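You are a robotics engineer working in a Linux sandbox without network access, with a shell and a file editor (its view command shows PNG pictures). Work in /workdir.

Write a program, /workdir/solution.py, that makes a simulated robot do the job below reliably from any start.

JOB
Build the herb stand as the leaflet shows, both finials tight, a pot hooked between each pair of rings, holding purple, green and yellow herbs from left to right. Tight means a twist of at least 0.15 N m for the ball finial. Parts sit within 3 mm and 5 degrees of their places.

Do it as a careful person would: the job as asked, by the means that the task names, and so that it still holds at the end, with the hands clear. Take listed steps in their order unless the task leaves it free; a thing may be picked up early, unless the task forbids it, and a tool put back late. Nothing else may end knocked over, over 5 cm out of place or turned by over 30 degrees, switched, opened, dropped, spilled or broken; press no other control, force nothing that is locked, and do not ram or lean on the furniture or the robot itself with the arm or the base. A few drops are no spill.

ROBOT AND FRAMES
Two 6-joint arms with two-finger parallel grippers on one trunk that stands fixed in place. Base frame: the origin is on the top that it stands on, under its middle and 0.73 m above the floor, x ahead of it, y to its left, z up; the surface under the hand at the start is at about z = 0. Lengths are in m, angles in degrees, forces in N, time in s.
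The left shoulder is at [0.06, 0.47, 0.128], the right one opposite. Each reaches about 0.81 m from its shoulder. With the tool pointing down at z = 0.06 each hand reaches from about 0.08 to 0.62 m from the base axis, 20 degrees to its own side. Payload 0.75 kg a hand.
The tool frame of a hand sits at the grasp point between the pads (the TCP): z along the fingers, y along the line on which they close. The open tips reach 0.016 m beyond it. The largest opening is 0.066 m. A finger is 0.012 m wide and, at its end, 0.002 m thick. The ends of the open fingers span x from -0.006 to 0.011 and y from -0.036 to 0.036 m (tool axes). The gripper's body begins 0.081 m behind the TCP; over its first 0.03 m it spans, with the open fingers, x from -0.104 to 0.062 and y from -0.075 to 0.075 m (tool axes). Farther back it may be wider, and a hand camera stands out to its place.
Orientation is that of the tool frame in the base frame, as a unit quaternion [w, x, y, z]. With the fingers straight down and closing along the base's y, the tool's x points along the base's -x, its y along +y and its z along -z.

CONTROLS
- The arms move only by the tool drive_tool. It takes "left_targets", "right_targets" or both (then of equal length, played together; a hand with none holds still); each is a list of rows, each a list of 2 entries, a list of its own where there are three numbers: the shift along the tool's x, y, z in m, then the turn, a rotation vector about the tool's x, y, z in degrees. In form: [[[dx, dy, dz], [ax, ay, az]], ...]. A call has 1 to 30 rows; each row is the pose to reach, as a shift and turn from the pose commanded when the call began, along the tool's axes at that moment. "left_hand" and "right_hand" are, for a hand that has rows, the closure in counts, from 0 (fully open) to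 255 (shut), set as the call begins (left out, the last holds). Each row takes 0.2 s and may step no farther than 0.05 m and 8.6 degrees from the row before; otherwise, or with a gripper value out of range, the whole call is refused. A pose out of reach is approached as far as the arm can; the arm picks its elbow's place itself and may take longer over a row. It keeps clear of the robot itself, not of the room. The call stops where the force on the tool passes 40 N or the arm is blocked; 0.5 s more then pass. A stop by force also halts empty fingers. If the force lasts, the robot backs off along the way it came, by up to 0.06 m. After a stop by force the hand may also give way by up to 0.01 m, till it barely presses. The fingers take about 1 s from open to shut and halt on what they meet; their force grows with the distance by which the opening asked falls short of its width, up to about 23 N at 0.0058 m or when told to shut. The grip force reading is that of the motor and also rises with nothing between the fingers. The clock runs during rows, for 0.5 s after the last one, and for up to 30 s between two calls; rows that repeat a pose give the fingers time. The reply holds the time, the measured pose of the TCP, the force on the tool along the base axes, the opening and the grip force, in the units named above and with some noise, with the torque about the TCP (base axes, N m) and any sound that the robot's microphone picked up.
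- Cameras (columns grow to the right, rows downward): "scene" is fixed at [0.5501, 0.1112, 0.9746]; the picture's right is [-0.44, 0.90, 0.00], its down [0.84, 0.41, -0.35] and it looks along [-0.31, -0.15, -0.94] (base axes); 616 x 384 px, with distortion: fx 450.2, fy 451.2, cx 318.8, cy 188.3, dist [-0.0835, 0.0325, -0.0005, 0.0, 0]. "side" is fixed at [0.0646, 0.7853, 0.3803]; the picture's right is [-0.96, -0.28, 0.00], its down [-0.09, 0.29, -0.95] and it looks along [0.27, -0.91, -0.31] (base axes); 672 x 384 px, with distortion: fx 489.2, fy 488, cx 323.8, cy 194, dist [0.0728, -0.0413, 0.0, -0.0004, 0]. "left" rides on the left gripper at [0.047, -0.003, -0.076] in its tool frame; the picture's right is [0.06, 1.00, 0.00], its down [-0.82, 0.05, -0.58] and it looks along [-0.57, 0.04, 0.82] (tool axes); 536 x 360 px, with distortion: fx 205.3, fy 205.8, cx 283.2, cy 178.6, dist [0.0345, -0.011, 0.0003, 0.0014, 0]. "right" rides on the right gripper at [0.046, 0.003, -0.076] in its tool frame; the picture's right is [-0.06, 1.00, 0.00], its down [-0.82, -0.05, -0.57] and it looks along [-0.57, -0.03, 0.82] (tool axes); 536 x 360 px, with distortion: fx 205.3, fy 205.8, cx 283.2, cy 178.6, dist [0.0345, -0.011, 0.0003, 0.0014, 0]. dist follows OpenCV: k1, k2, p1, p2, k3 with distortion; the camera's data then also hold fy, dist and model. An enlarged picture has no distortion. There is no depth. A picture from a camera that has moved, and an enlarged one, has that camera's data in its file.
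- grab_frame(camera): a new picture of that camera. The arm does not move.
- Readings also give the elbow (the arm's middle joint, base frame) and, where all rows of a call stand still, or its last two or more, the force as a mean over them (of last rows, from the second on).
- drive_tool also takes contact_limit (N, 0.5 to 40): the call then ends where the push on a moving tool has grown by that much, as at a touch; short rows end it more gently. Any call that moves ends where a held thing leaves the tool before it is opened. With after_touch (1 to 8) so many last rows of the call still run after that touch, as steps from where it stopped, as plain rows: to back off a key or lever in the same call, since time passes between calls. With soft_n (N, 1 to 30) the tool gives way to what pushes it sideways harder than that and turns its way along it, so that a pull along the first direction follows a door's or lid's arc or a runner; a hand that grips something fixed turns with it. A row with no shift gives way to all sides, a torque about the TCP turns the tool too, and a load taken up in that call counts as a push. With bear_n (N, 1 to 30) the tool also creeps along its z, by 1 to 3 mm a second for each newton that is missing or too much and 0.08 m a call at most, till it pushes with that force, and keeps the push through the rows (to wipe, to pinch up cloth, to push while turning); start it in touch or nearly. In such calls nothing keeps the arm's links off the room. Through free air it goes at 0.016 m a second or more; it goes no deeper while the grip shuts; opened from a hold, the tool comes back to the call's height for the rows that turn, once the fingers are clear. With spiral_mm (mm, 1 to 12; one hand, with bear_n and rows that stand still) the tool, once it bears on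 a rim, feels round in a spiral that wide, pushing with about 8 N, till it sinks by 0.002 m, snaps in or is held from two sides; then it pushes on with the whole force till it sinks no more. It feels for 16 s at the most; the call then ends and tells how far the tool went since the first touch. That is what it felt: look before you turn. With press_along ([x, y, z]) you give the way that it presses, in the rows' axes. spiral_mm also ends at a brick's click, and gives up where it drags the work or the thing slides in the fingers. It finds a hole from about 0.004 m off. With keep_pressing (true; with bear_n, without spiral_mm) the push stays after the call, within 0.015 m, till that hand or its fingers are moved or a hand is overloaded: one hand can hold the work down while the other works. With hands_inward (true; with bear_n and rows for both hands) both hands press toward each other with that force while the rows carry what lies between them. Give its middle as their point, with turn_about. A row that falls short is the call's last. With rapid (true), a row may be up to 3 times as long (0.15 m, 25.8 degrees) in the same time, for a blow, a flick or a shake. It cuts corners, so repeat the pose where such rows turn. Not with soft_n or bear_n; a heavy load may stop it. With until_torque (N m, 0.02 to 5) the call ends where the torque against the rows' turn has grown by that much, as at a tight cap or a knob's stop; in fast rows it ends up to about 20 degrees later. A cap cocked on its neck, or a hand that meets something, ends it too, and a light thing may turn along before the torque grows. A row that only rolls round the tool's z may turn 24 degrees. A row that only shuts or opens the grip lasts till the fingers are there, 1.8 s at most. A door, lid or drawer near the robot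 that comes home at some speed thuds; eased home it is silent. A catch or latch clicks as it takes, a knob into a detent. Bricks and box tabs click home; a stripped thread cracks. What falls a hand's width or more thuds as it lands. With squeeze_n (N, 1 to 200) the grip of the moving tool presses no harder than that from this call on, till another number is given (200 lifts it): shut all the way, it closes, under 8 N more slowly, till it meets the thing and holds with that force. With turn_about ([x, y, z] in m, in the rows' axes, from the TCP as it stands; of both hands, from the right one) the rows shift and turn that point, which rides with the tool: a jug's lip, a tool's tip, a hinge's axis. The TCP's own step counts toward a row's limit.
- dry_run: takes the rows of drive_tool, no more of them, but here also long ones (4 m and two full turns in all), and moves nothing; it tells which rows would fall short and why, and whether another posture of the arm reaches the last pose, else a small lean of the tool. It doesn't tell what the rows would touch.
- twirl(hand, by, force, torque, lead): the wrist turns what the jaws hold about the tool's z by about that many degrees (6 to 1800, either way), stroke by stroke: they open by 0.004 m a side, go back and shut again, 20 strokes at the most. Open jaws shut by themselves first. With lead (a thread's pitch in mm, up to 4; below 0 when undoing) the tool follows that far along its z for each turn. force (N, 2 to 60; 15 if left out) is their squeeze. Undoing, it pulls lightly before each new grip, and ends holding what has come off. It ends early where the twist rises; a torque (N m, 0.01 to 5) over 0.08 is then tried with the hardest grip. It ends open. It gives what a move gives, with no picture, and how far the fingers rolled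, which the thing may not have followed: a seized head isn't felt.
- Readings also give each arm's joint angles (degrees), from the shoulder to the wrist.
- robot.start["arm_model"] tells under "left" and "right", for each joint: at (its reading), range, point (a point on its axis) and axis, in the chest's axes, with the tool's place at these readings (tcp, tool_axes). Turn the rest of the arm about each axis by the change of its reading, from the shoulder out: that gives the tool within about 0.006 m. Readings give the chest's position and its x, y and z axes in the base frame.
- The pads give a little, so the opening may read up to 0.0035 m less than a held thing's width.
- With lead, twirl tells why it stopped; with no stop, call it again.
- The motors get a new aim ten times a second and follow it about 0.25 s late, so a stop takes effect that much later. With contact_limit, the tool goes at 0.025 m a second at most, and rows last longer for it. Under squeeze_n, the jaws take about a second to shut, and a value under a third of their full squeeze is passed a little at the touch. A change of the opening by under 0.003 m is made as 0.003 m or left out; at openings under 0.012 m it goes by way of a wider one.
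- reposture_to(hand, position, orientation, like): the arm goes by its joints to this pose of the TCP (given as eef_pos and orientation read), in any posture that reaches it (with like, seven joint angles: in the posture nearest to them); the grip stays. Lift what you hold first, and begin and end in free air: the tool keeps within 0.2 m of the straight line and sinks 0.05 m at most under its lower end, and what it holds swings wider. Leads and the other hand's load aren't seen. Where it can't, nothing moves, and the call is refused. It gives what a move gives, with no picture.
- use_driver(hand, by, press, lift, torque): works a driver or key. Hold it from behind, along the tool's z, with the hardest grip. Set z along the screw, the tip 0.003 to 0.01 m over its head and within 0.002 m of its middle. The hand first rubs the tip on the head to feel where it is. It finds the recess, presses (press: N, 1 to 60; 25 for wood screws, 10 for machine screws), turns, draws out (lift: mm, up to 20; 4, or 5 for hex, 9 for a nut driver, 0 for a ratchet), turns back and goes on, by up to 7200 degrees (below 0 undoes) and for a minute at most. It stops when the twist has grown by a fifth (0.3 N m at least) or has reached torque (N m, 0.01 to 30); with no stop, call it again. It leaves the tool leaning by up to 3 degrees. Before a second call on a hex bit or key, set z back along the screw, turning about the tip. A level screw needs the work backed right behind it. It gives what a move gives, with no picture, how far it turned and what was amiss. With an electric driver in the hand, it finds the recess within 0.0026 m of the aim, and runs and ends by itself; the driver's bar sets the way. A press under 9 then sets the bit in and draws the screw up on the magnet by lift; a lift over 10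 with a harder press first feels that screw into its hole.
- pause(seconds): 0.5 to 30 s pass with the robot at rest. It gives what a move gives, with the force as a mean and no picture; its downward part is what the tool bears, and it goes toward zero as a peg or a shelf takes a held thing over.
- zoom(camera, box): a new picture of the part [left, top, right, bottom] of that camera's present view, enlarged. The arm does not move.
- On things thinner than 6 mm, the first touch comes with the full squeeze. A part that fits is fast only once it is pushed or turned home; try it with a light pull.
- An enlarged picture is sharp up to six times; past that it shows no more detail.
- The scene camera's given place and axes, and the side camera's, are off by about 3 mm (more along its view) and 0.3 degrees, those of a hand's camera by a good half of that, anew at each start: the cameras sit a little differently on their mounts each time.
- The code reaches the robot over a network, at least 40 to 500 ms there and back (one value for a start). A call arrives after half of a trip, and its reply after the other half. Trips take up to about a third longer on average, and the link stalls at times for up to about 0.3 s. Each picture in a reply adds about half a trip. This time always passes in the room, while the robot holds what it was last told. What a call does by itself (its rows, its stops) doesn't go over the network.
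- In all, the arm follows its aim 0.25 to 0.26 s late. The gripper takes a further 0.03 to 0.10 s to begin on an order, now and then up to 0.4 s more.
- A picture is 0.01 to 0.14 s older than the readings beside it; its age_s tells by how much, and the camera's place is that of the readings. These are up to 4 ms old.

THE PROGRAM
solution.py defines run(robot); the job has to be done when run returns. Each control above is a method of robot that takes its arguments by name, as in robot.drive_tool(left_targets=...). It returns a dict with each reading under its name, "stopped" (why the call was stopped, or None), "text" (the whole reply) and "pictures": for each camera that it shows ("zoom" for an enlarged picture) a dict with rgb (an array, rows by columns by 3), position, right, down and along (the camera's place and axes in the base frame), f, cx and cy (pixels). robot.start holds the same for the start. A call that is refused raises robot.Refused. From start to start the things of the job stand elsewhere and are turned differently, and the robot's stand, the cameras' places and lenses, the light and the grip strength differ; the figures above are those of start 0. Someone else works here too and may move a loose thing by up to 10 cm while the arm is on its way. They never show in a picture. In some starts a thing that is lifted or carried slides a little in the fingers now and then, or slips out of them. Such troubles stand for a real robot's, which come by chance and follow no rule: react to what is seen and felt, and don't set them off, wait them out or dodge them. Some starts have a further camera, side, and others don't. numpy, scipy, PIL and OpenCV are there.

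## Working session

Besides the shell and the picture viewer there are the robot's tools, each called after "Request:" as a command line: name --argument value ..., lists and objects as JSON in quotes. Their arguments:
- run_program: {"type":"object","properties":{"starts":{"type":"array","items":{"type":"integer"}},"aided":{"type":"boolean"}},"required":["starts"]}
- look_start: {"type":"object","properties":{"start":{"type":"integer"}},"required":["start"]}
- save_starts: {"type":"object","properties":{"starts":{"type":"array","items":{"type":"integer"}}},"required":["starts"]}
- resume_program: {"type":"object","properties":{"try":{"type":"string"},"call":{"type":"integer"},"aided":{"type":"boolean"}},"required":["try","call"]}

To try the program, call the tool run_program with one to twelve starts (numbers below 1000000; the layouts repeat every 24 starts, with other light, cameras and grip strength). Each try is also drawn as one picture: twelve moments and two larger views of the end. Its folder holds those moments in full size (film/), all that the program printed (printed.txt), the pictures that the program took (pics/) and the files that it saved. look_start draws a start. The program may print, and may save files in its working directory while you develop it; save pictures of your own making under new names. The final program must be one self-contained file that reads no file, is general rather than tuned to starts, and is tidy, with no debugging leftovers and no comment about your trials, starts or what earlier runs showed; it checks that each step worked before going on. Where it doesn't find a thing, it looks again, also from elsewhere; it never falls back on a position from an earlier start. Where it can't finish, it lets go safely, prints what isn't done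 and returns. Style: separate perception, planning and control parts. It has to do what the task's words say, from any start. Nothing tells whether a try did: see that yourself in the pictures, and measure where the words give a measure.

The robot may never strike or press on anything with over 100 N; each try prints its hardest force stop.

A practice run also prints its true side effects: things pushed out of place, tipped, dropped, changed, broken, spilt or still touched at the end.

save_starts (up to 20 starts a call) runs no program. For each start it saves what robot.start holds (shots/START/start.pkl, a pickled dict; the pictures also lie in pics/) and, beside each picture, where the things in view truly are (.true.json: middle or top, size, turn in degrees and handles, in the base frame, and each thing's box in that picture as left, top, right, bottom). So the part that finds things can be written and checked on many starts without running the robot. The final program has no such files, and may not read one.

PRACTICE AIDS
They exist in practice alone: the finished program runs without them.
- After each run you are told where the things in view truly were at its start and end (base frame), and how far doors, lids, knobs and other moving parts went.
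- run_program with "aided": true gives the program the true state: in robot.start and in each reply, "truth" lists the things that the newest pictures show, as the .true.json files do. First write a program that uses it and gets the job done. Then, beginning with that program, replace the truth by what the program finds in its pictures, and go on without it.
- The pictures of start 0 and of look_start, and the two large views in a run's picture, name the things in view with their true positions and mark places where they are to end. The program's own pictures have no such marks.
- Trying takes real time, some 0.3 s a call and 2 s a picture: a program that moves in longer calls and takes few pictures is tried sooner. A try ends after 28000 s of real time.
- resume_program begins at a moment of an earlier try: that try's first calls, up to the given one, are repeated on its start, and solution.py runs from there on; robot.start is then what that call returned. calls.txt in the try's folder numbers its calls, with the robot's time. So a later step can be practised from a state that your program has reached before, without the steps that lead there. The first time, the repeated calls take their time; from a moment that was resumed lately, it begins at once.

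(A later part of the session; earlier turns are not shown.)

```bash
cd /workdir && cat dev/harness.py; cat dev/sm2.sh; cat dev/brief.sh; ls runs | tail -30
```

```text
# ---------------- dev harness (never in the final file) ----------------
import pickle, sys, os, time, glob, traceback, json, io
np.set_printoptions(linewidth=200, suppress=True, precision=2)
CONF = json.load(open('/workdir/dev/conf.json'))
_SHARED = {}; T0 = time.time()
def _shared():
    if not _SHARED:
        for n, v in list(globals().items()):
            if isinstance(v, (Shape, Kind)): _SHARED[n] = v
            if isinstance(v, Kind):
                for i, g in enumerate(v.grasps): _SHARED[f'{n}.g{i}'] = g
        for s in BOTH: _SHARED[f'FINGER{s}'] = FINGERS[s]
        for n, v in list(globals().items()):
            if isinstance(v, type) and v.__module__ == Node.__module__: _SHARED['class ' + n] = v
    return _SHARED
def dump(obj, path):
    ids = {id(v): k for k, v in _shared().items()}
    class P(pickle.Pickler):
        def persistent_id(self, o):
            if isinstance(o, Spy): return 'robot'
            return ids.get(id(o))
    with open(path, 'wb') as f: P(f, 2).dump(obj)
def load(path, robot=None):
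    class U(pickle.Unpickler):
        def persistent_load(self, k): return robot if k == 'robot' else _shared()[k]
    return U(open(path, 'rb')).load()
Part.unseen = False; Scout.not_found = {}
class Spy:
    def __init__(s, robot):
        s.r, s.start, s.n, s.log, s.truth, s.t = robot, robot.start, 0, [], robot.start.get('truth'), robot.start.get('t', 0)
        s.Refused = robot.Refused; s.real = {}
    def __getattr__(s, name):
        def call(**kw):
            assert time.time() - T0 < CONF.get('cap', 1e9), 'time cap'
            t0 = time.time(); r = getattr(s.r, name)(**kw); s.n += 1; s.real[name] = s.real.get(name, 0) + time.time() - t0
            s.t = r.get('t', s.t); s.truth = r.get('truth') or s.truth
            rec = dict(r)
            if r.get('pictures'):
                rec['pictures'] = {c: dict(p, rgb=cv2.imencode('.png', np.asarray(p['rgb']), [cv2.IMWRITE_PNG_COMPRESSION, 1])[1]) for c, p in r['pictures'].items()}
            s.log.append((s.n, name, kw, rec))
            if r.get('stopped') or name not in ('drive_tool', 'zoom', 'grab_frame') or 'sound' in r.get('text', ''):
                txt = ' | '.join(l for l in r.get('text', '').split('\n') if not l.startswith(('left_', 'right_', 'chest', 't:', 'left joints', 'right joints')))
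                print(f'   [{s.n}] {name}: {txt[:420]}')
            return r
        return call
class Replay(Spy):
    def __init__(s, log, n):
        s.all = {e[0]: e for e in log}; s.n = n; s.Refused = KeyError; s.t = 0; s.truth = None; s.real = {}
    def __getattr__(s, name):
        def call(**kw):
            s.n += 1; _, was, _, r = s.all[s.n]
            assert was == name, f'replay diverged at {s.n}: {was} vs {name}'
            r = dict(r); s.truth = r.get('truth') or s.truth
            if r.get('pictures'): r['pictures'] = {c: dict(p, rgb=cv2.imdecode(p['rgb'], 1)) for c, p in r['pictures'].items()}
            return r
        return call
def overlay(fit, k=0, scale=1.0):
    v = fit.views[k]; im = cv2.resize((255 * (v.rgb / 255) ** .7).astype(np.uint8), None, fx=scale, fy=scale, interpolation=cv2.INTER_CUBIC); n = 0
    for o in getattr(fit, 'outlines', []):
        m = len(o.points)
        if o.view is v:
            for p, l, t in zip(v.project(o._world()[0])[0], fit.left[n:n + m], fit.trust[n:n + m]):
                cv2.circle(im, tuple(np.round(((p + .5) * scale - .5) * 8).astype(int)), 8, (0, 255, 0) if (t > .25 and abs(l) < 1.2) else (255, 0, 0), -1, cv2.LINE_AA, 3)
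        n += m
    return im
def fmt(t):
    return f'{np.round(t[:3, 3] * 1000, 1)} r{np.round(rotvec(t[:3, :3]) / DEG, 1)}'
OUT = ['.']; LASTFIT = [None]; SPY = [None]
_refine = Fit.refine
def _refine2(self, *a, **k):
    LASTFIT[0] = self; _refine(self, *a, **k); self.end = [n.local for n in self.free]; return self
Fit.refine = _refine2
def save_fit(fit, tag):
    os.makedirs(OUT[0] + '/ov', exist_ok=True)
    for k in range(len(fit.views)): cv2.imwrite(f'{OUT[0]}/ov/{SPY[0].n:03d}_{tag}{k}.jpg', overlay(fit, k)[..., ::-1], [cv2.IMWRITE_JPEG_QUALITY, 90])
FOOT_TRUE = [[]]
def err(w, p):
    T = SPY[0].truth or []; F = FOOT_TRUE[0] = [t for t in T if t['name'] == 'herb stand foot'] or FOOT_TRUE[0]; T = [t for t in T if p.kind.name.replace('herb', 'bunch') in t['name']]
    if not T or not F: return ''
    at = apply(inverse(w.board.world), p.middle) + np.array(F[0]['centre']) * [1, 1, 0]; t = min(T, key=lambda t: np.linalg.norm(at - t['centre']))
    return ' E(%.1f %.1f %.1f t%.0f/%d)' % (*(at - t['centre']) * 1000, angle_between(p.world[:3, 2], Z), t['tilt'])
_look = Eyes.look
def _look2(self, hands, focus=(), close_up=(), **kw):
    h0 = {h: self.world.limbs[h].hand.world for h in hands}; p0 = {p: p.local for p in focus}; LASTFIT[0] = None
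    seen = _look(self, hands, focus, close_up, **kw); fit = LASTFIT[0]
    s = f'   [{SPY[0].n}] look'
    for h in hands: s += f' {h[0]} d%.1f/%.2f' % (apart(h0[h], self.world.limbs[h].hand.world)[0] * 1000, apart(h0[h], self.world.limbs[h].hand.world)[1])
    if fit is not None:
        s += f' marks {fit.share([self.world.board, self.world.foot]):.2f}'
        for p in focus: s += f' | {p.name} ' + (f'{fit.share([p]):.2f}/{fit.expected.get(p)} d%.1f/%.1f' % (np.linalg.norm(apply(p0[p], p.shape.middle) - apply(p.local, p.shape.middle)) * 1000, apart(p0[p], p.local)[1]) if p in seen else 'UNSEEN') + (err(self.world, p) if p is focus[0] else '')
        save_fit(fit, 'look')
    print(s); return seen
Eyes.look = _look2
_follow = Eyes.follow
def _follow2(self, views, part, *a, **k):
    ok = _follow(self, views, part, *a, **k); fit = LASTFIT[0]
    if not ok and getattr(fit, 'outlines', None):
        keep = part.local; part.local = fit.end[0]; save_fit(fit, 'miss'); part.local = keep
        print(f'   [{SPY[0].n}] missed {part.name}: {fit.share():.2f}/{fit.expected.get(part)}')
    return ok
Eyes.follow = _follow2
_recognise = recognise
def recognise(view, kind, guesses, world):
    part, share = _recognise(view, kind, guesses, world)
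    print(f'   [{SPY[0].n}] recognise {kind.name} {share:.2f}', '' if part is None else f'{np.round(part.middle * 1000)} tilt {angle_between(part.world[:3, 2], Z):.0f} head {heading(part.world[:3, 0]):.0f}' + err(world, part))
    if part is not None:
        cov = part.cov; part.cov = spread(.001, .001); save_fit(Fit([view], world.bodies() + [part], [part], [part]).refine((2,)), 'rec'); part.cov = cov
    return part, share
_best = best_fit
def best_fit(view, kind, guesses, bodies):
    part, share = _best(view, kind, guesses, bodies)
    if len(guesses) == 72: print(f'   [{SPY[0].n}] tumbles {share:.2f}', part and f'{np.round(part.middle * 1000)} tilt {angle_between(part.world[:3, 2], Z):.0f}')
    return part, share
def _wrap(cls, name, after=None, before=None):
    f = getattr(cls, name)
    def g(self, *a, **k):
        if before: before(self, *a, **k)
        r = f(self, *a, **k)
        if after: after(self, r, *a, **k)
        return r
    setattr(cls, name, g)
def _gi(part, grasp): return f'g{part.kind.grasps.index(grasp)}/tilt{angle_between(-(part.world @ grasp.tool)[:3, 2], Z):.0f}'
_wrap(Arm, 'settle', before=lambda s, goal, pts, *a, **k: setattr(s, '_m', (s.miss(goal, pts), SPY[0].n)),
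      after=lambda s, r, goal, pts, *a, **k: print('   settle %.1f/%.1f -> %.2f/%.1f in %d' % (*np.array(s._m[0]) * 1000, *np.array(s.miss(goal, pts)) * 1000, SPY[0].n - s._m[1])))
_wrap(Arm, 'sink', before=lambda s, *a, **k: setattr(s, '_z', s.pose[2, 3]), after=lambda s, r, d, *a, **k: print('   sink %.1f went %.1f F' % (d * 1000, (s._z - s.pose[2, 3]) * 1000), s.reply[s.name + '_ft_force']))
_wrap(Arm, 'grip', after=lambda s, r, gap, **k: gap or print(f'   gripped {s.limb.gap * 1000:.1f}', s.reply[s.name + '_finger_force']))
_wrap(Fitter, 'pass_gate', after=lambda s, r, arm, part, seat, gate: print('   gate', r, (seat.height(part) - gate) * 1000))
_wrap(Fitter, 'centre_over', after=lambda s, r, arm, part, *a: print(f'   finial z {part.world[2, 3] * 1000 - 174:.1f}'))
_wrap(Fitter, 'tighten', after=lambda s, r, arm, g: print('   TIGHT', r, [round(e[3][arm.name + '_torque'][2], 2) for e in getattr(SPY[0], 'log', [])[-9:] if e[1] == 'drive_tool']))
_wrap(Seat, 'holds', after=lambda s, r, part: print('   SEATED', r, twist_to(s.above(0), part.world) * [1e3, 1e3, 1e3, 57, 57, 57]))
_wrap(Planner, 'route', after=lambda s, r, part, here, goal: print(f'ROUTE {part.name} {"held" if part.grasp else "at"} {np.round(part.middle * 1000)} tilt {angle_between(part.world[:3, 2], Z):.0f} spare {goal.spare}:', r and (r.hold[0], part.kind.grasps.index(r.hold[1]), round(float(r.cost), 1), 'direct' if r.place is goal else f'{"OVER" if r.taker else "via"} {np.round(r.place.at[:3, 3] * 1000)} tilt {angle_between(r.place.at[:3, 2], Z):.0f}')))
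_wrap(Eyes, 'find_in_hand', before=lambda s, v, p: setattr(s, '_l', p.local), after=lambda s, r, v, p: print(f'IN HAND {p.name} {r} d%.1f/%.1f' % (np.linalg.norm(apply(s._l, p.shape.middle) - apply(p.local, p.shape.middle)) * 1000, apart(s._l, p.local)[1]) + err(s.world, p)))
_wrap(Job, 'make_room', before=lambda s, part: print('MAKE ROOM for', part.name))
_wrap(Scout, 'confirm', before=lambda s, part: print('CONFIRM', part.name))
_wrap(Scout, 'search', before=lambda s: SPY[0].n > 60 and print(f'SEARCH [{SPY[0].n}]', {k.name: c for k, c in s.missing().items()}))
_wrap(Scout, 'watch', after=lambda s, r, hand, pts, *a: print('   watcher', r, np.round((s.world.limbs[hand].camera.world[:3, 3] - pts.mean(0)) * 1000)))
_wrap(Eyes, 'presence', after=lambda s, r, cam, part: (r is None or r < 0.75) and print(f'   [{SPY[0].n}] presence {part.name} {r}'))
_wrap(Eyes, 'follow_foot', after=lambda s, r, cam: print(f'   [{SPY[0].n}] foot', fmt(s.world.foot.local), 'scene says', fmt(LASTFIT[0].end[0]), '%.2f' % LASTFIT[0].share([s.world.foot])))
import re as _re
_m = _re.search(r'start(\d+)', os.getcwd()); DROPS = [list(d) for d in CONF.get('drops', {}).get(_m.group(1) if _m else '', [])]; PLAYS = [0]
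_wrap(Handler, 'carry', after=lambda *a: PLAYS.__setitem__(0, 0))
_play = Arm.play
def _play2(self, aims, **options):
    held = self.limb.held
    if held is not None and not options:
        for d in DROPS:
            if d[0] == held.kind.name and d[1] == PLAYS[0]:
                if len(d) > 3 and d[3]: d[3] -= 1; break
                DROPS.remove(d); _play(self, aims[:max(1, int(d[2] * len(aims)))])
                print(f'INJECT DROP [{SPY[0].n}] {held.name} at {np.round(held.middle * 1000)}')
                for gap, n in ((held.grasp.width + .024, 4), (0, 6)): self.robot.drive_tool(**{f'{self.name}_targets': [[[0, 0, 0], [0, 0, 0]]] * n}, **self.closure(gap))
                return _play(self, [self.aim])
        PLAYS[0] += 1
    return _play(self, aims, **options)
Arm.play = _play2
exec(open('/workdir/dev/' + CONF.get('script', 'script.py')).read())
def run(robot):
    real_out = sys.stdout; sys.stdout = open('dev.txt', 'w', buffering=1)
    spy = Spy(robot); SPY[0] = spy; t0 = time.time(); job = None; first = 0
    try:
        if robot.start.get('t', 0) > 0.5 or not robot.start.get('arm_model') or CONF.get('force_resume'):
            job, first, spy.n = load(CONF['resume'], spy); print('resumed', CONF['resume'])
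        else:
            job = Job(spy)
        script(job, spy, first)
    except Exception:
        traceback.print_exc(file=sys.stdout)
    finally:
        pickle.dump(spy.log, open('log.pkl', 'wb'))
        print(f'calls {spy.n} t {spy.t} real {time.time() - t0:.0f}', {k: round(v) for k, v in spy.real.items()})
        sys.stdout.close(); sys.stdout = real_out
def checkpoint(job, k):
    if OUT[0] == '.': dump((job, k, SPY[0].n), f'ck{k:02d}_{SPY[0].n}.pkl')
#!/bin/bash
# sm2.sh cases... : smoke tests on two cores
a=(); b=(); i=0; for x in "$@"; do if (( i++ % 2 )); then b+=($x); else a+=($x); fi; done
cd /workdir; OMP_NUM_THREADS=1 python3 dev/smoke.py ${a[@]} > /tmp/s1.txt 2>&1 & OMP_NUM_THREADS=1 python3 dev/smoke.py ${b[@]} > /tmp/s2.txt 2>&1; wait; cat /tmp/s1.txt /tmp/s2.txt
#!/bin/bash
# brief.sh RUN... : only troubles
for r in "$@"; do echo "##### $r"; grep -av '^   \|^ROUTE.*direct\|^anchor\|^  File\|^    ' /workdir/runs/$r/dev.txt | sed 's/ at call / @/; s/=== step /#/' | awk '{ if ($0==p) c++; else { if (c) printf("(x%d) ", c+1); c=0; if ($0 ~ /^#/) printf("%s %s | ", $1, $(NF-2)); else printf("\n%s\n", substr($0,1,'${W:-150}')); p=$0 } } END {print ""}' | grep -av '^$'; grep -a 'drive_tool:' /workdir/runs/$r/dev.txt | cut -c1-130 | grep -av "torque" | head -${N:-6}; done
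029_start30
029_start32
029_start33
029_start48
029_start50
029_start52
029_start53
029_start55
029_start58
029_start59
030_start48
030_start50
030_start53
030_start55
030_start58
030_start59
030_start73
030_start75
030_start76
030_start78
030_start80
030_start81
031_start28
031_start30
031_start31
031_start33
031_start35
031_start59
031_start78
031_start80
```

```bash
cd /workdir && grep -a -n "INJECT\|SEARCH\|post\b.*left\|recognise post\|presence post" runs/030_start48/dev.txt | head -40; grep -n "HOLDER" src/b_solids.py; sed -n 1,60p dev/t45.py; ls runs/030_start48/*.pkl
```

```text
3:   [11] presence post 0.36470588235294116
36:ROUTE post at [387. 247.  86.] tilt 0 spare 1.0: ('left', 4, 0.0, 'direct')
41:INJECT DROP [52] post at [385. 249. 128.]
42:post: the post has left the left hand
44:SEARCH [67] {'post': 1}
45:   [69] presence post 0.12162162162162163
46:   [70] recognise post 0.31 [ 630. -238.   78.] tilt 1 head 36 E(241.9 -35.8 -7.9 t1/0)
47:   [71] recognise post 0.18 [ 625. -235.   10.] tilt 93 head -179 E(236.8 -33.2 -75.5 t93/0)
48:   [72] recognise post 0.32 [ 630. -238.   78.] tilt 2 head 44 E(241.6 -35.8 -7.9 t2/0)
49:   [73] recognise post 0.23 [ 564. -230.   13.] tilt 85 head 171 E(176.1 -27.4 -72.9 t85/0)
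50:   [74] recognise post 0.25 [379. 252.  86.] tilt 0 head 1 E(0.7 4.1 0.1 t0/7)
51:   [75] recognise post 0.17 [381. 258.  86.] tilt 0 head 44 E(2.7 10.2 0.1 t0/7)
52:   [77] presence post 0.1694915254237288
53:   [78] recognise post 0.62 [320. 214.  27.] tilt 81 head 34 E(-59.0 -34.1 -58.9 t81/7)
54:   [79] recognise post 0.48 [290. 198.  18.] tilt 94 head 15 E(-88.7 -49.9 -67.8 t94/7)
55:   [80] recognise post 0.62 [326. 214.  27.] tilt 81 head 26 E(-52.3 -34.2 -58.9 t81/7)
56:   [81] recognise post 0.59 [323. 218.  29.] tilt 79 head 28 E(-55.3 -29.9 -56.5 t79/7)
57:   [82] recognise post 0.49 [285. 198.  18.] tilt 93 head 16 E(-93.6 -50.1 -67.9 t93/7)
58:   [83] recognise post 0.34 [453. 117.  11.] tilt 94 head 109 E(74.4 -131.9 -75.3 t94/7)
59:   [85] presence post 0.12162162162162163
60:   [86] recognise post 0.33 [ 629. -238.   78.] tilt 2 head 42 E(240.7 -35.7 -7.9 t2/0)
61:   [87] recognise post 0.26 [ 633. -236.   78.] tilt 1 head 5 E(245.3 -33.9 -7.9 t1/0)
62:   [88] recognise post 0.31 [ 629. -238.   78.] tilt 2 head 57 E(241.2 -35.5 -8.0 t2/0)
63:   [89] recognise post 0.21 [ 564. -230.   13.] tilt 86 head 171 E(176.1 -27.4 -72.9 t86/0)
64:   [90] recognise post 0.27 [379. 252.  86.] tilt 0 head 0 E(0.7 4.1 0.1 t0/7)
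65:   [91] recognise post 0.16 [382. 259.  86.] tilt 0 head 49 E(3.3 10.9 0.1 t0/7)
67:   [95] presence post 0.22580645161290322
68:   [96] recognise post 0.60 [380. 249.  86.] tilt 2 head -0 E(1.0 0.5 0.2 t2/7)
69:   [97] recognise post 0.24 [435. 229.  18.] tilt 93 head 148 E(56.8 -18.9 -67.5 t93/7)
70:   [98] recognise post 0.80 [380. 249.  86.] tilt 2 head 0 E(1.1 0.5 0.2 t2/7)
71:   [99] recognise post 0.43 [381. 248.  86.] tilt 2 head 48 E(2.1 -0.5 0.0 t2/7)
72:   [100] recognise post 0.24 [350. 265.  86.] tilt 0 head -2 E(-28.5 17.1 0.1 t0/7)
73:   [101] recognise post 0.40 [459. 223.  10.] tilt 94 head 159 E(80.8 -25.4 -75.7 t94/7)
75:   [105] presence post 0.043478260869565216
76:   [106] recognise post 0.43 [380. 266.  86.] tilt 1 head -0 E(1.4 18.0 0.1 t1/7)
77:   [107] recognise post 0.35 [380. 266.  86.] tilt 0 head -1 E(1.3 17.9 0.1 t0/7)
78:   [108] recognise post 0.43 [287. 200.  41.] tilt 85 head 179 E(-91.6 -47.9 -45.0 t85/7)
79:   [109] recognise post 0.41 [324. 199.  38.] tilt 93 head 179 E(-55.0 -49.1 -47.7 t93/7)
80:   [110] recognise post 0.14 [253. 276.  86.] tilt 0 head -7 E(-125.4 27.9 0.1 t0/7)
81:   [111] recognise post 0.34 [271.  52.  41.] tilt 85 head 85 E(-108.3 -195.7 -45.0 t85/7)
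86:HOLDER_X, HOLDER_Y, HOLDER_TOP, PLATE_HOLDER_X, BEARER_TOP = 80.0, 225.0, 33.0, 115.0, 17.9
99:               Solid(box(PLATE_HOLDER_X, 0, 12.2, 34.9, 7, 19.9), PINE), hidden(box(PLATE_HOLDER_X, 0, 5.5, 34.95, 7, 19.95))]
100:              + [Solid(box(HOLDER_X, s * HOLDER_Y, 19.9, 19.9, 7, HOLDER_TOP), PINE) for s in BOTH]
101:              + [hidden(box(HOLDER_X, s * HOLDER_Y, 9, 9, 30, HOLDER_TOP + 0.05)) for s in BOTH]
"""t45.py RUN ck stopcall : replay up to a call, showing the last lines"""
exec(open('/workdir/dev/replay.py').read().replace("if __name__","if 0 and __name__"))
exec(open('/workdir/dev/script.py').read()); DROPS.clear()
class Stop(BaseException): pass
class Upto(dict):
    def __missing__(s,k): raise Stop
for a in sys.argv[1:]:
    run,ck,stop=a.split(':'); job,rp,first=restore('runs/'+run,int(ck)); rp.all=Upto({k:v for k,v in rp.all.items() if k<=int(stop)})
    so=sys.stdout; sys.stdout=io.StringIO(); t=time.time()
    try: script(job,rp,first)
    except Stop: pass
    except Exception as e: print('end',repr(e)[:80])
    txt=sys.stdout.getvalue(); sys.stdout=so
    print('## '+a+' %.0f s'%(time.time()-t),*[l[:170] for l in txt.split('\n')[-int(os.environ.get('L',5)):] if l],sep='\n')
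runs/030_start48/ck00_0.pkl
runs/030_start48/ck01_32.pkl
runs/030_start48/ck02_255.pkl
runs/030_start48/log.pkl
```

```bash
cd /workdir && cat src/g_plan.py
```

```text
# ======================================================================================
# Planning: room to move, grasps, and ways
# ======================================================================================

BLADE_SKIN = Shape([Solid(BLADE, BLACK)]).skin(7 * MM)
FINGER_SKIN = np.concatenate([BLADE_SKIN, Shape([hidden(KNUCKLE)]).skin(16 * MM)])
PALM_SKIN = PALM.skin(28 * MM)
ROOMY, RUNG = 0.03, 0.015


def clearance(points, radii, bodies, most=ROOMY):
    """For each set of balls, the least distance to any of the bodies, up to a limit."""
    flat, radii = points.reshape(-1, 3), np.broadcast_to(radii, points.shape[:-1]).ravel()
    gap = np.full(len(flat), most)
    for body in bodies:
        radius = radii + body.margin
        world, reach = body.world, most + radius.max()
        corners = apply(world, body.shape.points)
        low, high = corners.min(0) - reach, corners.max(0) + reach
        near = np.flatnonzero(flat[:, 2] < high[2])
        near = near[np.all((flat[near] > low) & (flat[near] < high), 1)]
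        local = apply(inverse(world), flat[near])
        for solid in body.shape.solids if len(near) else ():
            rough = box_distance(local, solid.low, solid.high)
            close = rough - radius[near] < gap[near]
            depth = (local[close] @ solid.planes[:, :3].T + solid.planes[:, 3]).max(1)
            which = near[close]
            gap[which] = np.minimum(gap[which], np.where(depth > 0, np.maximum(depth, rough[close]), depth) - radius[which])
    return gap.reshape(points.shape[:-1]).min(-1)


def arm_balls(limb, q, gap, load=None):
    """Balls that cover the arm for each set of joint readings; their radii hold the safety margins."""
    finger = FINGER_SKIN + Y * gap / 2
    points = np.concatenate([finger, finger * [1, -1, 1], PALM_SKIN] + ([] if load is None else [load]))
    radii = np.interp(points[:, 2], [-0.09, -0.04, 0.01], [0.010, 0.005, 0.001])
    radii[len(points) - (0 if load is None else len(load)):] = 0
    tool = limb.true_pose(q)
    points = points @ np.swapaxes(tool[:, :3, :3], 1, 2) + tool[:, None, :3, 3]
    elbow, wrist = limb.elbow_and_wrist(q)
    forearm = elbow[:, None] + np.linspace(0, 1, 6)[:, None] * (wrist - elbow)[:, None]
    return np.concatenate([points, forearm], 1), np.concatenate([radii, [0.078, 0.06, 0.055, 0.055, 0.055, 0.055]])


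def line(a, b, step=0.01):
    """Poses on the straight way from one pose to another, the first left out."""
    distance, angle = apart(a, b)
    count, twist = max(1, math.ceil(distance / step), math.ceil(angle / 4)), twist_to(a, b)
    return np.array([nudge(a, twist * (k + 1) / count) for k in range(count)])


def standoff(kind, grasp):
    """How far the tool has to draw back from a grasp for its fingers to be well clear of the thing."""
    points = apply(inverse(grasp.tool), kind.skin)
    return FINGER_TIP + 0.02 - points[np.abs(points[:, 0]) < 0.035, 2].min()


class Place:
    """A pose for a part, with the shifts from it by which the part comes in or goes out.

    With less to spare, holds nearer to the joints' limits and to other things will do there.
    The tilt limits how far the tool is from pointing down, the slope how far its closing line is from level.
    """

    def __init__(self, at, way=(Z * 0.03,), spare=1.0, tilt=78, slope=27):
        self.at, self.way, self.spare, self.tilt, self.slope = at, list(way), spare, tilt, slope


class Seat:
    """Where a part belongs: a pose in the axes of another thing.

    Its gates are the heights over that pose at which the part passes an opening, each with the
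    aim that this takes (both in mm). Its mates are the parts that have those openings. A part
    is through a gate when it has sunk past it by the entry depth.
    """

    entry, tilt = 0.003, 78

    def __init__(self, name, kind, base, at, gates, mates=(), colour=None):
        self.name, self.kind, self.base, self.local = name, kind, base, pose(np.array(at) * MM)
        self.gates, self.mates, self.colour = np.array(gates) * MM, list(mates), colour
        self.top = self.gates[0, 0] + 0.014
        self.part, self.spin = None, np.eye(4)

    def where(self):
        return self.base.world @ self.local

    def shift(self, height):
        """From the seat to where the part is at a height on its way in."""
        return Z * height

    def above(self, height):
        return shifted(self.where() @ self.spin, self.shift(height))

    def height(self, part):
        """How far each of a part's key points is over its place."""
        return (apply(part.world, part.kind.keys) - apply(self.above(0), part.kind.keys))[:, 2]

    def holds(self, part):
        """Whether a part sits in its place; a herb's ragged outline allows only a rougher measure."""
        distance = np.linalg.norm(part.middle - apply(self.above(0), part.shape.middle))
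        angle = angle_between(part.world[:3, 2], self.where()[:3, 2]) if part.kind.round else apart(part.world, self.above(0))[1]
        return max(distance / 0.003, angle / 5) < (3 if part.kind is HERBS else 1)

    def takes(self, part):
        return part.kind is self.kind and part.colour == self.colour

    def near(self, part):
        return self.takes(part) and np.linalg.norm((part.world - self.where())[:2, 3]) < 0.02 and self.height(part).min() > -0.015

    def place(self, spare=1.0):
        return Place(self.where(), [self.shift(self.top), self.shift(self.top / 2)], spare, self.tilt)


class RailSeat(Seat):
    """A rail's place: across the tops of the posts."""

    def where(self):
        a, b = (apply(post.world, Z * (SHOULDER + 10) * MM) * [1, 1, 0] for post in self.mates)
        return pose((a + b) / 2, turn(Z, heading(a - b) - 90)) @ self.local


class StudSeat(Seat):
    """A finial's place: upright under the top of a post's stud."""

    entry, tilt = 0.0015, 5

    def where(self):
        return pose(apply(self.base.world, Z * STUD_TOP * MM)) @ self.local

    def holds(self, part):
        return part.tight and super().holds(part)


class HookSeat(Seat):
    """A pot's place on the round rail. The pot comes from the robot's side and meets the rail with the flare of its hook."""

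    def where(self):
        return pose(self.base.world[:3, 3], turn(Z, wrap(heading(self.base.world[:3, 1]) - 90, 180))) @ self.local

    def shift(self, height):
        return Z * height - self.where()[:3, 0] * np.interp(height, [0.004, 0.012, 0.024, 0.031], [0, 0.0014, 0.0014, 0.012])


Rating = collections.namedtuple("Rating", "cost spin tool", defaults=[None, None])
Leg = collections.namedtuple("Leg", "cost hold place taker", defaults=[None])


def cheapest(legs):
    return min(legs, key=lambda leg: leg.cost, default=None)


class Planner:
    """Chooses holds, each a hand and a grasp, and ways. It shuns tool poses that are like those which have failed."""

    REGRASP = 1.5

    def __init__(self, world):
        self.world, self.failures = world, collections.defaultdict(list)

    def obstacles(self, hand, but=(), other_arm=True):
        world = self.world
        others = world.limbs[OTHER[hand]].bodies if other_arm else []
        return world.things(list(but) + [world.limbs[hand].held]) + [world.walls] + others

    def room(self, hand, tools, gap, obstacles, most=0.012):
        """For each tool pose, the joints' slack in degrees and the clearance, which is below zero if out of reach."""
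        limb = self.world.limbs[hand]
        q = limb.joints_for(tools)
        slack, clear = limb.kin.slack(q), np.full(len(q), -1.0)
        if np.any(slack > 0):
            clear[slack > 0] = clearance(*arm_balls(limb, q[slack > 0], gap), obstacles, most)
        return slack, clear

    def rate(self, part, place, holds=None):
        """The cost of holding a part at a place, for each hold that will do there, with the best of the part's symmetric turns.

        The hold that the part is in counts as it really is, and needs nothing to spare.
        """
        kind, rated = part.kind, {}
        for hand, grasp in itertools.product(HANDS, kind.grasps) if holds is None else holds:
            limb, obstacles = self.world.limbs[hand], self.obstacles(hand, [part], other_arm=False)
            actual = limb.held is part and grasp is part.grasp
            tools = place.at @ kind.spins @ (inverse(part.local) if actual else grasp.tool)
            spare = 0 if actual else place.spare
            tilt, slope = np.arccos(np.clip(-tools[:, 2, 2], -1, 1)) / DEG, np.arcsin(np.minimum(np.abs(tools[:, 2, 1]), 1)) / DEG
            left = np.flatnonzero((tilt < min(place.tilt, 78 - 10 * spare)) & (slope < place.slope + 5 * actual))
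            slack, clear = np.full(len(tools), 15.0), np.full(len(tools), 0.012)
            back = standoff(kind, grasp)
            for station in [tools] + [tools @ pose(-Z * d) for d in (back, back / 2)] + [pose(shift) @ tools for shift in place.way]:
                if len(left):
                    s, c = self.room(hand, station[left], grasp.opening, obstacles)
                    slack[left], clear[left] = np.minimum(slack[left], s), np.minimum(clear[left], c)
                    left = left[(s > 2.5 * spare) & (c > 0.003 * (spare - 1))]
            if len(left):
                cost = (tilt / 45) ** 2 + (limb.joints_for(tools)[:, 5] / 240) ** 2 + grasp.cost
                cost += np.interp(slack, [0, 7, 15], [3.5, 0.5, 0]) + 1 - clear / 0.012
                cost += self.stigma(hand, tools)
                best = left[np.argmin(cost[left])]
                rated[hand, grasp] = Rating(cost[best], kind.spins[best], tools[best])
        return rated

    def stigma(self, hand, tools):
        """What it costs that a hand has failed at poses like these."""
        cost = np.zeros(len(tools))
        for failed, weight in self.failures[hand]:
            off = inverse(failed) @ tools
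            likeness = np.maximum(1 - Rotation.from_matrix(off[:, :3, :3]).magnitude() / (45 * DEG), 0)
            cost += (0.5 + weight * likeness) * (np.linalg.norm(off[:, :3, 3], axis=1) < 0.06)
        return cost

    def spin_for(self, part, place, hold):
        """The best of a part's symmetric turns for a hold at a place; None if none will do."""
        rated = self.rate(part, place, [hold])
        return rated[hold].spin if rated else None

    def free_spots(self, part):
        """Spots where a part can be put down, those with the most room first: a few in the middle, and a few on each side."""
        world = self.world
        grid = itertools.product((-0.26, -0.22, -0.18, -0.145, -0.12, -0.1, -0.05, 0, 0.05, 0.11), np.arange(-0.45, 0.46, 0.05), [0])
        spots = apply(world.board.world, list(grid))
        floors = np.array([[world.floor(at + 0.04 * d, POTS) for d in (X, -X, Y, -Y)] for at in spots])
        spots[:, 2] = floors[:, 0]
        others, aside = world.things([part, world.table, world.board]), spots[:, 1] - world.board.world[1, 3]
        low = clearance(spots[:, None] + Z * 0.012 + lathe([(24, 0)], sides=10) * MM, 0.0, others + [world.board], 0.004)
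        wide = clearance(spots[:, None] + Z * 0.04, 0.0, others, 0.12)
        around = clearance(spots[:, None] + Z * 0.15, 0.0, others, 0.2)
        free = (np.ptp(floors, axis=1) == 0) & (floors[:, 0] < 0.01) & (low > 0.0035) & (wide > 0.055) & (spots[:, 0] > 0.06)
        zones, kept = np.digitize(aside, [-0.17, 0.17]), []
        for k in np.argsort(0.15 * np.abs(aside) - wide - 0.5 * around):
            full = sum(zones[j] == zones[k] for j in kept) >= (3 if zones[k] == 1 else 2)
            if free[k] and not full and all(np.linalg.norm(spots[k] - spots[j]) > 0.06 for j in kept):
                kept.append(k)
        return spots[kept]

    def relays(self, part, rest):
        """Places on the free spots where a part rests in a given way."""
        kind, others = part.kind, self.world.things([part, self.world.table])
        yaws = [0] if kind.round and rest[2, 2] > 0.9 else range(0, 360, 45)
        for at, yaw in itertools.product(self.free_spots(part), yaws):
            turned = pose(rotation=turn(Z, yaw)) @ rest
            placed = shifted(turned, at - apply(turned, kind.shape.middle) * [1, 1, 0])
            if clearance(apply(placed, kind.skin)[None] + Z * 0.004, 0.0, others)[0] > 0.003:
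                yield Place(placed)

    def resting_places(self, part):
        """Where a held part can be set aside: a rail on its bearers, other parts on a free spot."""
        if part.kind not in RAILS:
            for rest in part.kind.rests:
                yield from self.relays(part, rest)
            return
        for roll, x in itertools.product((0, 90, -90), (-0.154, -0.096, -0.125)):
            placed = self.world.board.world @ pose((x, 0, BEARER_TOP * MM + 0.006), turn(Y, roll))
            if clearance(apply(placed, part.kind.skin)[None], 0.0, self.world.loose())[0] > 0.01:
                yield Place(placed)

    def route(self, part, here, goal):
        """The first leg of the best way to a goal, for a part that starts in one of the holds rated in here; None if there is none."""
        direct = [Leg(here[hold].cost + rating.cost, hold, goal) for hold, rating in self.rate(part, goal, here).items()]
        if not here or (direct and cheapest(direct).cost < 2.5 * self.REGRASP):
            return cheapest(direct)
        detours = self.hand_overs if part.kind in (PLATES, *RAILS) else self.stopovers
        return cheapest(direct + list(detours(part, here, self.rate(part, goal))))

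    def stopovers(self, part, here, there):
        """Legs to places where a part is put down for a new grasp; one that lies may have to be turned round first."""
        def link(a, b):
            return cheapest(Leg(a[hold].cost + b[hold].cost, hold, None) for hold in a if hold in b)

        stops = [(there, 0.0)] if there else []
        for rest in part.kind.rests[:2]:
            legs, onward, stops = [], stops, []
            for place in self.relays(part, rest) if onward else ():
                rated = self.rate(part, place)
                stop = self.REGRASP + 2.5 * abs(place.at[1, 3])
                rests = [stop + leg.cost + cost for later, cost in onward if (leg := link(rated, later))]
                if rests:
                    stops.append((rated, min(rests)))
                    if first := link(here, rated):
                        legs.append(Leg(first.cost + min(rests), first.hold, place))
            if legs:
                return legs
        return []

    def hand_overs(self, part, here, there):
        """Legs to places in the air where the other hand takes a part over."""
        for x, z, roll in itertools.product((-0.11, -0.06), (0.16, 0.22), (-45, 45, -25, 25)):
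            place = Place(self.world.board.world @ pose((x, 0, z), turn(Y, roll)), slope=55)
            givers, takers = self.rate(part, place, here), self.rate(part, place, there)
            for (hand, grasp), given in givers.items():
                tool = place.at @ given.spin @ (inverse(part.local) if part.grasp else grasp.tool)
                giver = [Node(tool @ pose(Y * s * grasp.opening / 2), shape=FINGERS[s]) for s in BOTH] + [Node(tool, shape=PALM)]
                for taker, taken in takers.items():
                    if taker[0] != hand:
                        tools = place.at @ taken.spin @ taker[1].tool @ [pose(-Z * d) for d in (0, 0.03)]
                        clear = self.room(taker[0], tools, taker[1].opening, giver, 0.02)[1].min()
                        cost = here[hand, grasp].cost + given.cost + taken.cost + there[taker].cost + self.REGRASP
                        if clear > 0.004:
                            yield Leg(cost + 3 * (1 - clear / 0.02), (hand, grasp), place, taker)

    def vantages(self, hand, points, but=()):
        """Tool poses, best first, from which a free hand sees some points well, and across the other hand's view."""
        world, target, tools = self.world, points.mean(0), []
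        limb, other = world.limbs[hand], world.limbs[OTHER[hand]]
        for yaw, away, slope, aside in itertools.product(range(0, 360, 15), (0.17, 0.22, 0.28), (28, 42), (28, 42)):
            axes = pointing_down(yaw, aside + slope - 90)
            tools.append(pose(target - turn(Z, yaw) @ turn(Y, slope) @ X * away - axes @ limb.camera.local[:3, 3], axes))
        tools = np.array(tools)
        slack, clear = self.room(hand, tools, WIDEST, self.obstacles(hand), 0.02)
        screens = [b for b in world.things([world.foot, world.board, world.table, *but]) + other.bodies]
        rated = []
        for tool in tools[(slack > 4) & (clear > 0.018)]:
            eye = apply(tool, limb.camera.local[:3, 3])
            seen = np.mean(cast(eye, unit(points - eye), screens)[0] > np.linalg.norm(points - eye, axis=1))
            across = abs(math.sin((heading(target - eye) - heading(target - other.camera.world[:3, 3])) * DEG))
            rated.append((2 * seen + 0.6 * across - 3 * np.linalg.norm(target - eye) - (limb.joints_for(tool)[5] / 200) ** 2, tool))
        return [tool for _, tool in sorted(rated, key=lambda r: -r[0])]

    def ladder(self, limb, end, clear_of):
        """Joint readings that rise from a tool pose as far as there is room: straight up, or aslant where that gets higher."""
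        outward, best = unit((end[:3, 3] - limb.kin.shoulder) * [1, 1, 0]), []
        heights = np.arange(0, 0.3, RUNG)
        for slant in (0 * outward, -0.6 * outward, 0.8 * outward, np.cross(Z, outward), np.cross(outward, Z)):
            rungs = limb.joints_for(np.array([shifted(end, (Z + slant) * h) for h in heights]))
            clear = clear_of(rungs)
            least = np.minimum(clear[0] - 0.002 + 0.1 * heights, 0.01) if slant.any() else min(clear[0] - 0.002, 0.002)
            count = 1 + int(np.cumprod(((limb.kin.slack(rungs) > 0) & (clear > least))[1:]).sum())
            if not len(best) or count > len(best) + 2:
                best = rungs[:count]
            if end[2, 3] + RUNG * len(best) > 0.27:
                break
        return best

    def way_out(self, limb, clear_of):
        """Joint readings that lead a hand out of a tight spot, each step the way that gains the most room."""
        way, tool = [limb.q], limb.hand.world
        steps = 0.01 * unit([d for d in itertools.product((-1, 0, 1), repeat=3) if any(d)])
        for _ in range(12):
            q = limb.joints_for(np.array([shifted(tool, step) for step in steps]))
            now, clear = clear_of(way[-1][None])[0], clear_of(q)
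            allowed = (clear > now - 0.0005) & (limb.kin.slack(q) > min(0, limb.kin.slack(way[-1])))
            if now > 0.02 or not allowed.any():
                break
            best = np.argmax(np.where(allowed, clear + 0.05 * steps @ (Z - tool[:3, 2]), -1))
            way, tool = way + [q[best]], shifted(tool, steps[best])
        return np.array(way)

    def way_over(self, limb, start, goal, clear_of):
        """Legs from one tool pose to another: up, across and down, as low as leaves room. None if there is no such way."""
        ends = [self.ladder(limb, end, clear_of) for end in (start, goal)]
        best, best_clear = None, 0.002
        for height in np.arange(min(start[2, 3], goal[2, 3]), max(start[2, 3], goal[2, 3]) + 0.25, 2 * RUNG):
            up, down = (rungs[:max(1, round((height - end[2, 3]) / RUNG) + 1)] for rungs, end in zip(ends, (start, goal)))
            for via in ([], [np.r_[up[-1][0], -8, 75, 0, 100, up[-1][5]], np.r_[down[-1][0], -8, 75, 0, 100, down[-1][5]]]):
                corners = [up[-1], *via, down[-1]]
                across = np.concatenate([np.linspace(a, b, 2 + int(np.max(np.abs(b - a) / [1.5, 1.5, 1.5, 4, 4, 6])))
                                         for a, b in zip(corners, corners[1:])])
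                clear = clear_of(across).min() if limb.kin.slack(across).min() >= min(0, limb.kin.slack(up[-1])) - 1 else -1
                clear = min(clear, 0.01 + clear / 4) if via else clear
                if clear > best_clear:
                    best, best_clear = [up, across, down[::-1]], clear
                if clear >= 0.02:
                    return best
        return best

    def way_to(self, hand, goal, gap):
        """Legs of joint readings that lead a hand to a tool pose; None if there is no way."""
        limb, obstacles = self.world.limbs[hand], self.obstacles(hand)
        load = None if limb.held is None else apply(limb.held.local, limb.held.kind.skin)

        def clear_of(q):
            return clearance(*arm_balls(limb, q, gap, load), obstacles)

        if limb.kin.slack(limb.joints_for(goal)) < 0 or clear_of(limb.joints_for(goal[None]))[0] < -0.004:
            return None
        if way := self.way_over(limb, limb.hand.world, goal, clear_of):
            return way
        out = self.way_out(limb, clear_of)
        way = self.way_over(limb, limb.true_pose(out[-1]), goal, clear_of)
        return way and [out] + way
```

```bash
cd /workdir && cat ed.py && cat src/e_fit.py | sed -n 95,276p
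```

```text
"""dev helper: rep(file, old, new) with a check"""
def rep(f, old, new, count=1):
    f = f if '/' in f else __import__('glob').glob(f'/workdir/src/{f}_*.py')[0]
    s = open(f).read()
    assert old in s, f'NOT FOUND in {f}: {old[:70]!r}'
    assert count != 1 or s.count(old) == 1, f'{s.count(old)} times in {f}: {old[:70]!r}'
    open(f, 'w').write(s.replace(old, new))
def between(f, a, b, new):
    f = f if '/' in f else __import__('glob').glob(f'/workdir/src/{f}_*.py')[0]
    s = open(f).read(); i = s.index(a); j = len(s) if b is None else s.index(b, i + 1)
    open(f, 'w').write(s[:i] + new + s[j:])
    def _select(self, keep):
        for name in ("owner", "points", "outward", "tone", "beyond", "slop"):
            setattr(self, name, getattr(self, name)[keep])

    def _silhouette(self, body, eye, spacing, most):
        shape, world = body.shape, body.world
        o = apply(inverse(world), eye)
        front = shape.planes[:, :3] @ o + shape.planes[:, 3] > 0
        edges = np.flatnonzero((front[shape.edge_faces[:, 0]] != front[shape.edge_faces[:, 1]]) & shape.edge_shown)
        a, b = shape.edge_ends[edges, 0], shape.edge_ends[edges, 1]
        near = np.maximum(np.minimum(np.linalg.norm(a - o, axis=1), np.linalg.norm(b - o, axis=1)), 0.05)
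        near = np.minimum(near, np.maximum(np.linalg.norm((a + b) / 2 - o, axis=1), 0.05))
        count = np.linalg.norm(np.cross(b - a, unit((a + b) / 2 - o)), axis=1) / near * self.view.f[0] / spacing
        total = np.concatenate([[0], np.cumsum(np.minimum(count, 600))])
        marks = np.arange(0.5, total[-1])
        k = np.searchsorted(total, marks) - 1
        share = (marks - total[k]) / (total[k + 1] - total[k])
        points = a[k] + (b - a)[k] * share[:, None]
        pixels, depth = self.view.project(apply(world, points))
        seen = np.flatnonzero((depth > 0.02) & self.view.inside(pixels, 3))
        seen = seen[np.linspace(0, len(seen) - 1, min(len(seen), most * shape.richness)).astype(int)]
        k, points = k[seen], points[seen]
        solid = shape.edge_solid[edges[k]]
        outward = unit(np.cross(a[k] - o, b[k] - o))
        outward *= np.sign(np.sum(outward * (points - shape.centres[solid]), 1))[:, None]
        return points, outward, shape.tones[solid]

    def _world(self):
        points, outward = np.zeros_like(self.points), np.zeros_like(self.points)
        for k, body in enumerate(self.bodies):
            mine, world = self.owner == k, body.world
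            points[mine] = apply(world, self.points[mine])
            outward[mine] = self.outward[mine] @ world[:3, :3].T
        return points, outward

    def linearise(self, free):
        """Pixels, normals, and how each point moves along its normal with each free node's twist.

        A normal is one pixel long, or longer where the outline is rough.
        """
        world, outward = self._world()
        pixels, depth = self.view.project(world)
        eps = 1e-5
        flow = np.stack([(self.view.project(world + eps * axis)[0] - pixels) / eps for axis in np.eye(3)], -1)
        along = np.cross(outward, world - self.view.camera.world[:3, 3])
        tangent = unit(np.einsum("nij,nj->ni", flow, along))
        normal = np.c_[tangent[:, 1], -tangent[:, 0]]
        normal *= np.sign(np.einsum("ni,nij,nj->n", normal, flow, outward))[:, None]
        gain = np.einsum("ni,nij->nj", normal, flow)
        jacobian = np.zeros((len(world), 6 * len(free)))
        carriers = self.view.camera.chain()
        for k, node in enumerate(free):
            moves = np.array([float(node in b.chain()) for b in self.bodies]) - float(node in carriers)
            t = node.world
            block = np.c_[gain @ t[:3, :3], np.cross(world - t[:3, 3], gain) @ t[:3, :3]]
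            jacobian[:, 6 * k:6 * k + 6] = block * moves[self.owner][:, None]
        return pixels, normal * self.slop[:, None], jacobian / self.slop[:, None]

    def profiles(self, pixels, normal, reach):
        """Along each normal, in halves of its length: the slope of the colour, and how like an outline it is."""
        offsets = np.arange(-2 * reach - 2, 2 * reach + 3) * 0.5
        spots = pixels[:, None] + normal[:, None] * offsets[None, :, None]
        side = np.c_[normal[:, 1], -normal[:, 0]][:, None] * 0.8
        colour = (self.view.sample(spots + side) + self.view.sample(spots - side)) / 2
        way = CONTRAST_WAY[self.tone, self.beyond]
        slope = np.einsum("nkc,nc->nk", colour[:, 3:-1] - colour[:, 1:-3], way)
        logs = np.log(colour + 14)
        jump = np.einsum("nkc,nc->nk", logs[:, 4:] - logs[:, :-4], way)
        either = EITHER_WAY[self.tone, self.beyond]
        slope[either], jump[either] = np.abs(slope[either]), np.abs(jump[either])
        like = np.clip(jump / (0.36 * CONTRAST[self.tone, self.beyond])[:, None], 0, 1.0)
        return slope, like * self.view.inside(spots[:, 2:-2], 1)


class Fit:
    """Adjusts the free nodes until the watched shapes' outlines lie on the edges in the views."""

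    def __init__(self, views, bodies, free, watched=None):
        self.views, self.bodies, self.free = views, bodies, free
        self.watched = [b for b in (bodies if watched is None else watched) if b.shape.edge_shown.any()]
        self.start = [n.local.copy() for n in free]
        self.prior = np.zeros((6 * len(free),) * 2)
        for k, node in enumerate(free):
            self.prior[6 * k:6 * k + 6, 6 * k:6 * k + 6] = node.cov + 1e-14 * np.eye(6)
        self.cov = self.prior
        self.matched, self.expected = {}, {}

    def _offset(self):
        return np.concatenate([twist_to(s, n.local) for s, n in zip(self.start, self.free)])

    def _move(self, step):
        for k, node in enumerate(self.free):
            node.local = nudge(node.local, step[6 * k:6 * k + 6])

    def _outlines(self, spacing):
        outlines = [Outline(v, self.bodies, self.watched, spacing) for v in self.views]
        return [o for o in outlines if len(o.points)]

    def search(self, width=1.0, reach=36, draws=1500):
        """A coarse random search within the prior, for a start that is many pixels off."""
        rng = np.random.default_rng(0)
        jacobians, likes = [], []
        for outline in self._outlines(7.0):
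            pixels, normal, jacobian = outline.linearise(self.free)
            jacobians.append(jacobian)
            likes.append(outline.profiles(pixels, normal, reach)[1])
        if not jacobians:
            return self
        jacobian, like = np.concatenate(jacobians).astype(np.float32), np.concatenate(likes).astype(np.float32)
        rows = np.arange(len(like))[None] * like.shape[1]
        offset, precision = self._offset(), np.linalg.inv(self.prior)
        mean, cov = np.zeros(len(offset)), self.prior * width ** 2
        for _ in range(7):
            blur = np.clip(0.3 * math.sqrt(np.median(np.sum(jacobian @ cov * jacobian, 1))), 0.7, 6)
            wide = cv2.dilate(like, np.ones((1, 2 * int(blur) + 1), np.uint8))
            wide = cv2.GaussianBlur(wide, (int(12 * blur) | 1, 1), 2 * blur)
            steps = mean + rng.standard_normal((draws, len(mean))) @ np.linalg.cholesky(cov + 1e-14 * np.eye(len(mean))).T
            steps[0] = mean
            index = np.clip(2 * (steps.astype(np.float32) @ jacobian.T + reach) + 0.5, 0, like.shape[1] - 1).astype(int)
            total = steps + offset
            score = wide.ravel()[rows + index].sum(1) - 0.7 * np.sum(total @ precision * total, 1)
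            elite = steps[np.argsort(-score)[:draws // 30]]
            mean, cov = elite.mean(0), 1.5 * np.cov(elite.T) + 0.02 * cov
        self._move(mean)
        return self

    def refine(self, reaches=(6, 4, 3, 2)):
        precision = np.linalg.inv(self.prior)
        for round_, reach in enumerate(reaches):
            if round_ != len(reaches) - 1 or round_ == 0:
                outlines = self._outlines(4.0)
            if not outlines:
                return self
            parts = [self._measure(o, reach) for o in outlines]
            jacobian, miss, trust = (np.concatenate(a) for a in zip(*parts))
            offset = self._offset()
            step = np.zeros(len(offset))
            for limit in np.geomspace(reach + 1, max(0.45 * reach, 1.2), 5):
                left = miss - jacobian @ step
                weight = trust * np.clip(1 - (left / limit) ** 2, 0, 1) ** 2 / EDGE_NOISE ** 2
                information = jacobian.T @ (jacobian * weight[:, None]) + precision
                step = np.linalg.solve(information, jacobian.T @ (weight * miss) - precision @ offset)
            self._move(step)
        self.cov = np.linalg.inv(information)
        self.left, self.trust, self.outlines = miss - jacobian @ step, trust, outlines
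        good = (trust > 0.25) & (np.abs(self.left) < 1.2)
        owner = np.concatenate([o.owner for o in outlines])
        self.expected = {b: int(np.sum(owner == k)) for k, b in enumerate(self.watched)}
        self.matched = {b: int(np.sum(good[owner == k])) for k, b in enumerate(self.watched)}
        return self

    def _measure(self, outline, reach):
        pixels, normal, jacobian = outline.linearise(self.free)
        slope, like = outline.profiles(pixels, normal, reach + 1)
        offsets = np.arange(-2 * reach - 2, 2 * reach + 3) * 0.5
        peak = np.zeros(slope.shape, bool)
        peak[:, 1:-1] = (slope[:, 1:-1] >= slope[:, :-2]) & (slope[:, 1:-1] > slope[:, 2:])
        merit = peak * like * np.sqrt(np.maximum(slope, 0)) * np.exp(-0.5 * (offsets / (reach + 1)) ** 2)
        k = np.clip(merit.argmax(1), 1, len(offsets) - 2)
        n = np.arange(len(k))
        before, at, after = slope[n, k - 1], slope[n, k], slope[n, k + 1]
        fine = np.clip(0.5 * (before - after) / np.minimum(before - 2 * at + after, -1e-6), -1, 1)
        return jacobian, offsets[k] + 0.5 * fine, like[n, k] * (merit[n, k] > 0)

    def share(self, bodies=None):
        """The part of the expected outline that was found."""
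        bodies = self.watched if bodies is None else bodies
        expected = sum(self.expected.get(b, 0) for b in bodies)
        return sum(self.matched.get(b, 0) for b in bodies) / max(expected, 1)

    def merit(self, body):
        """Outline points found, less a part of those that were missed."""
        return 1.7 * self.matched.get(body, 0) - 0.7 * self.expected.get(body, 0)

    def cov_of(self, node):
        k = 6 * self.free.index(node)
        return self.cov[k:k + 6, k:k + 6]

    def undo(self):
        for node, start in zip(self.free, self.start):
            node.local = start.copy()
```

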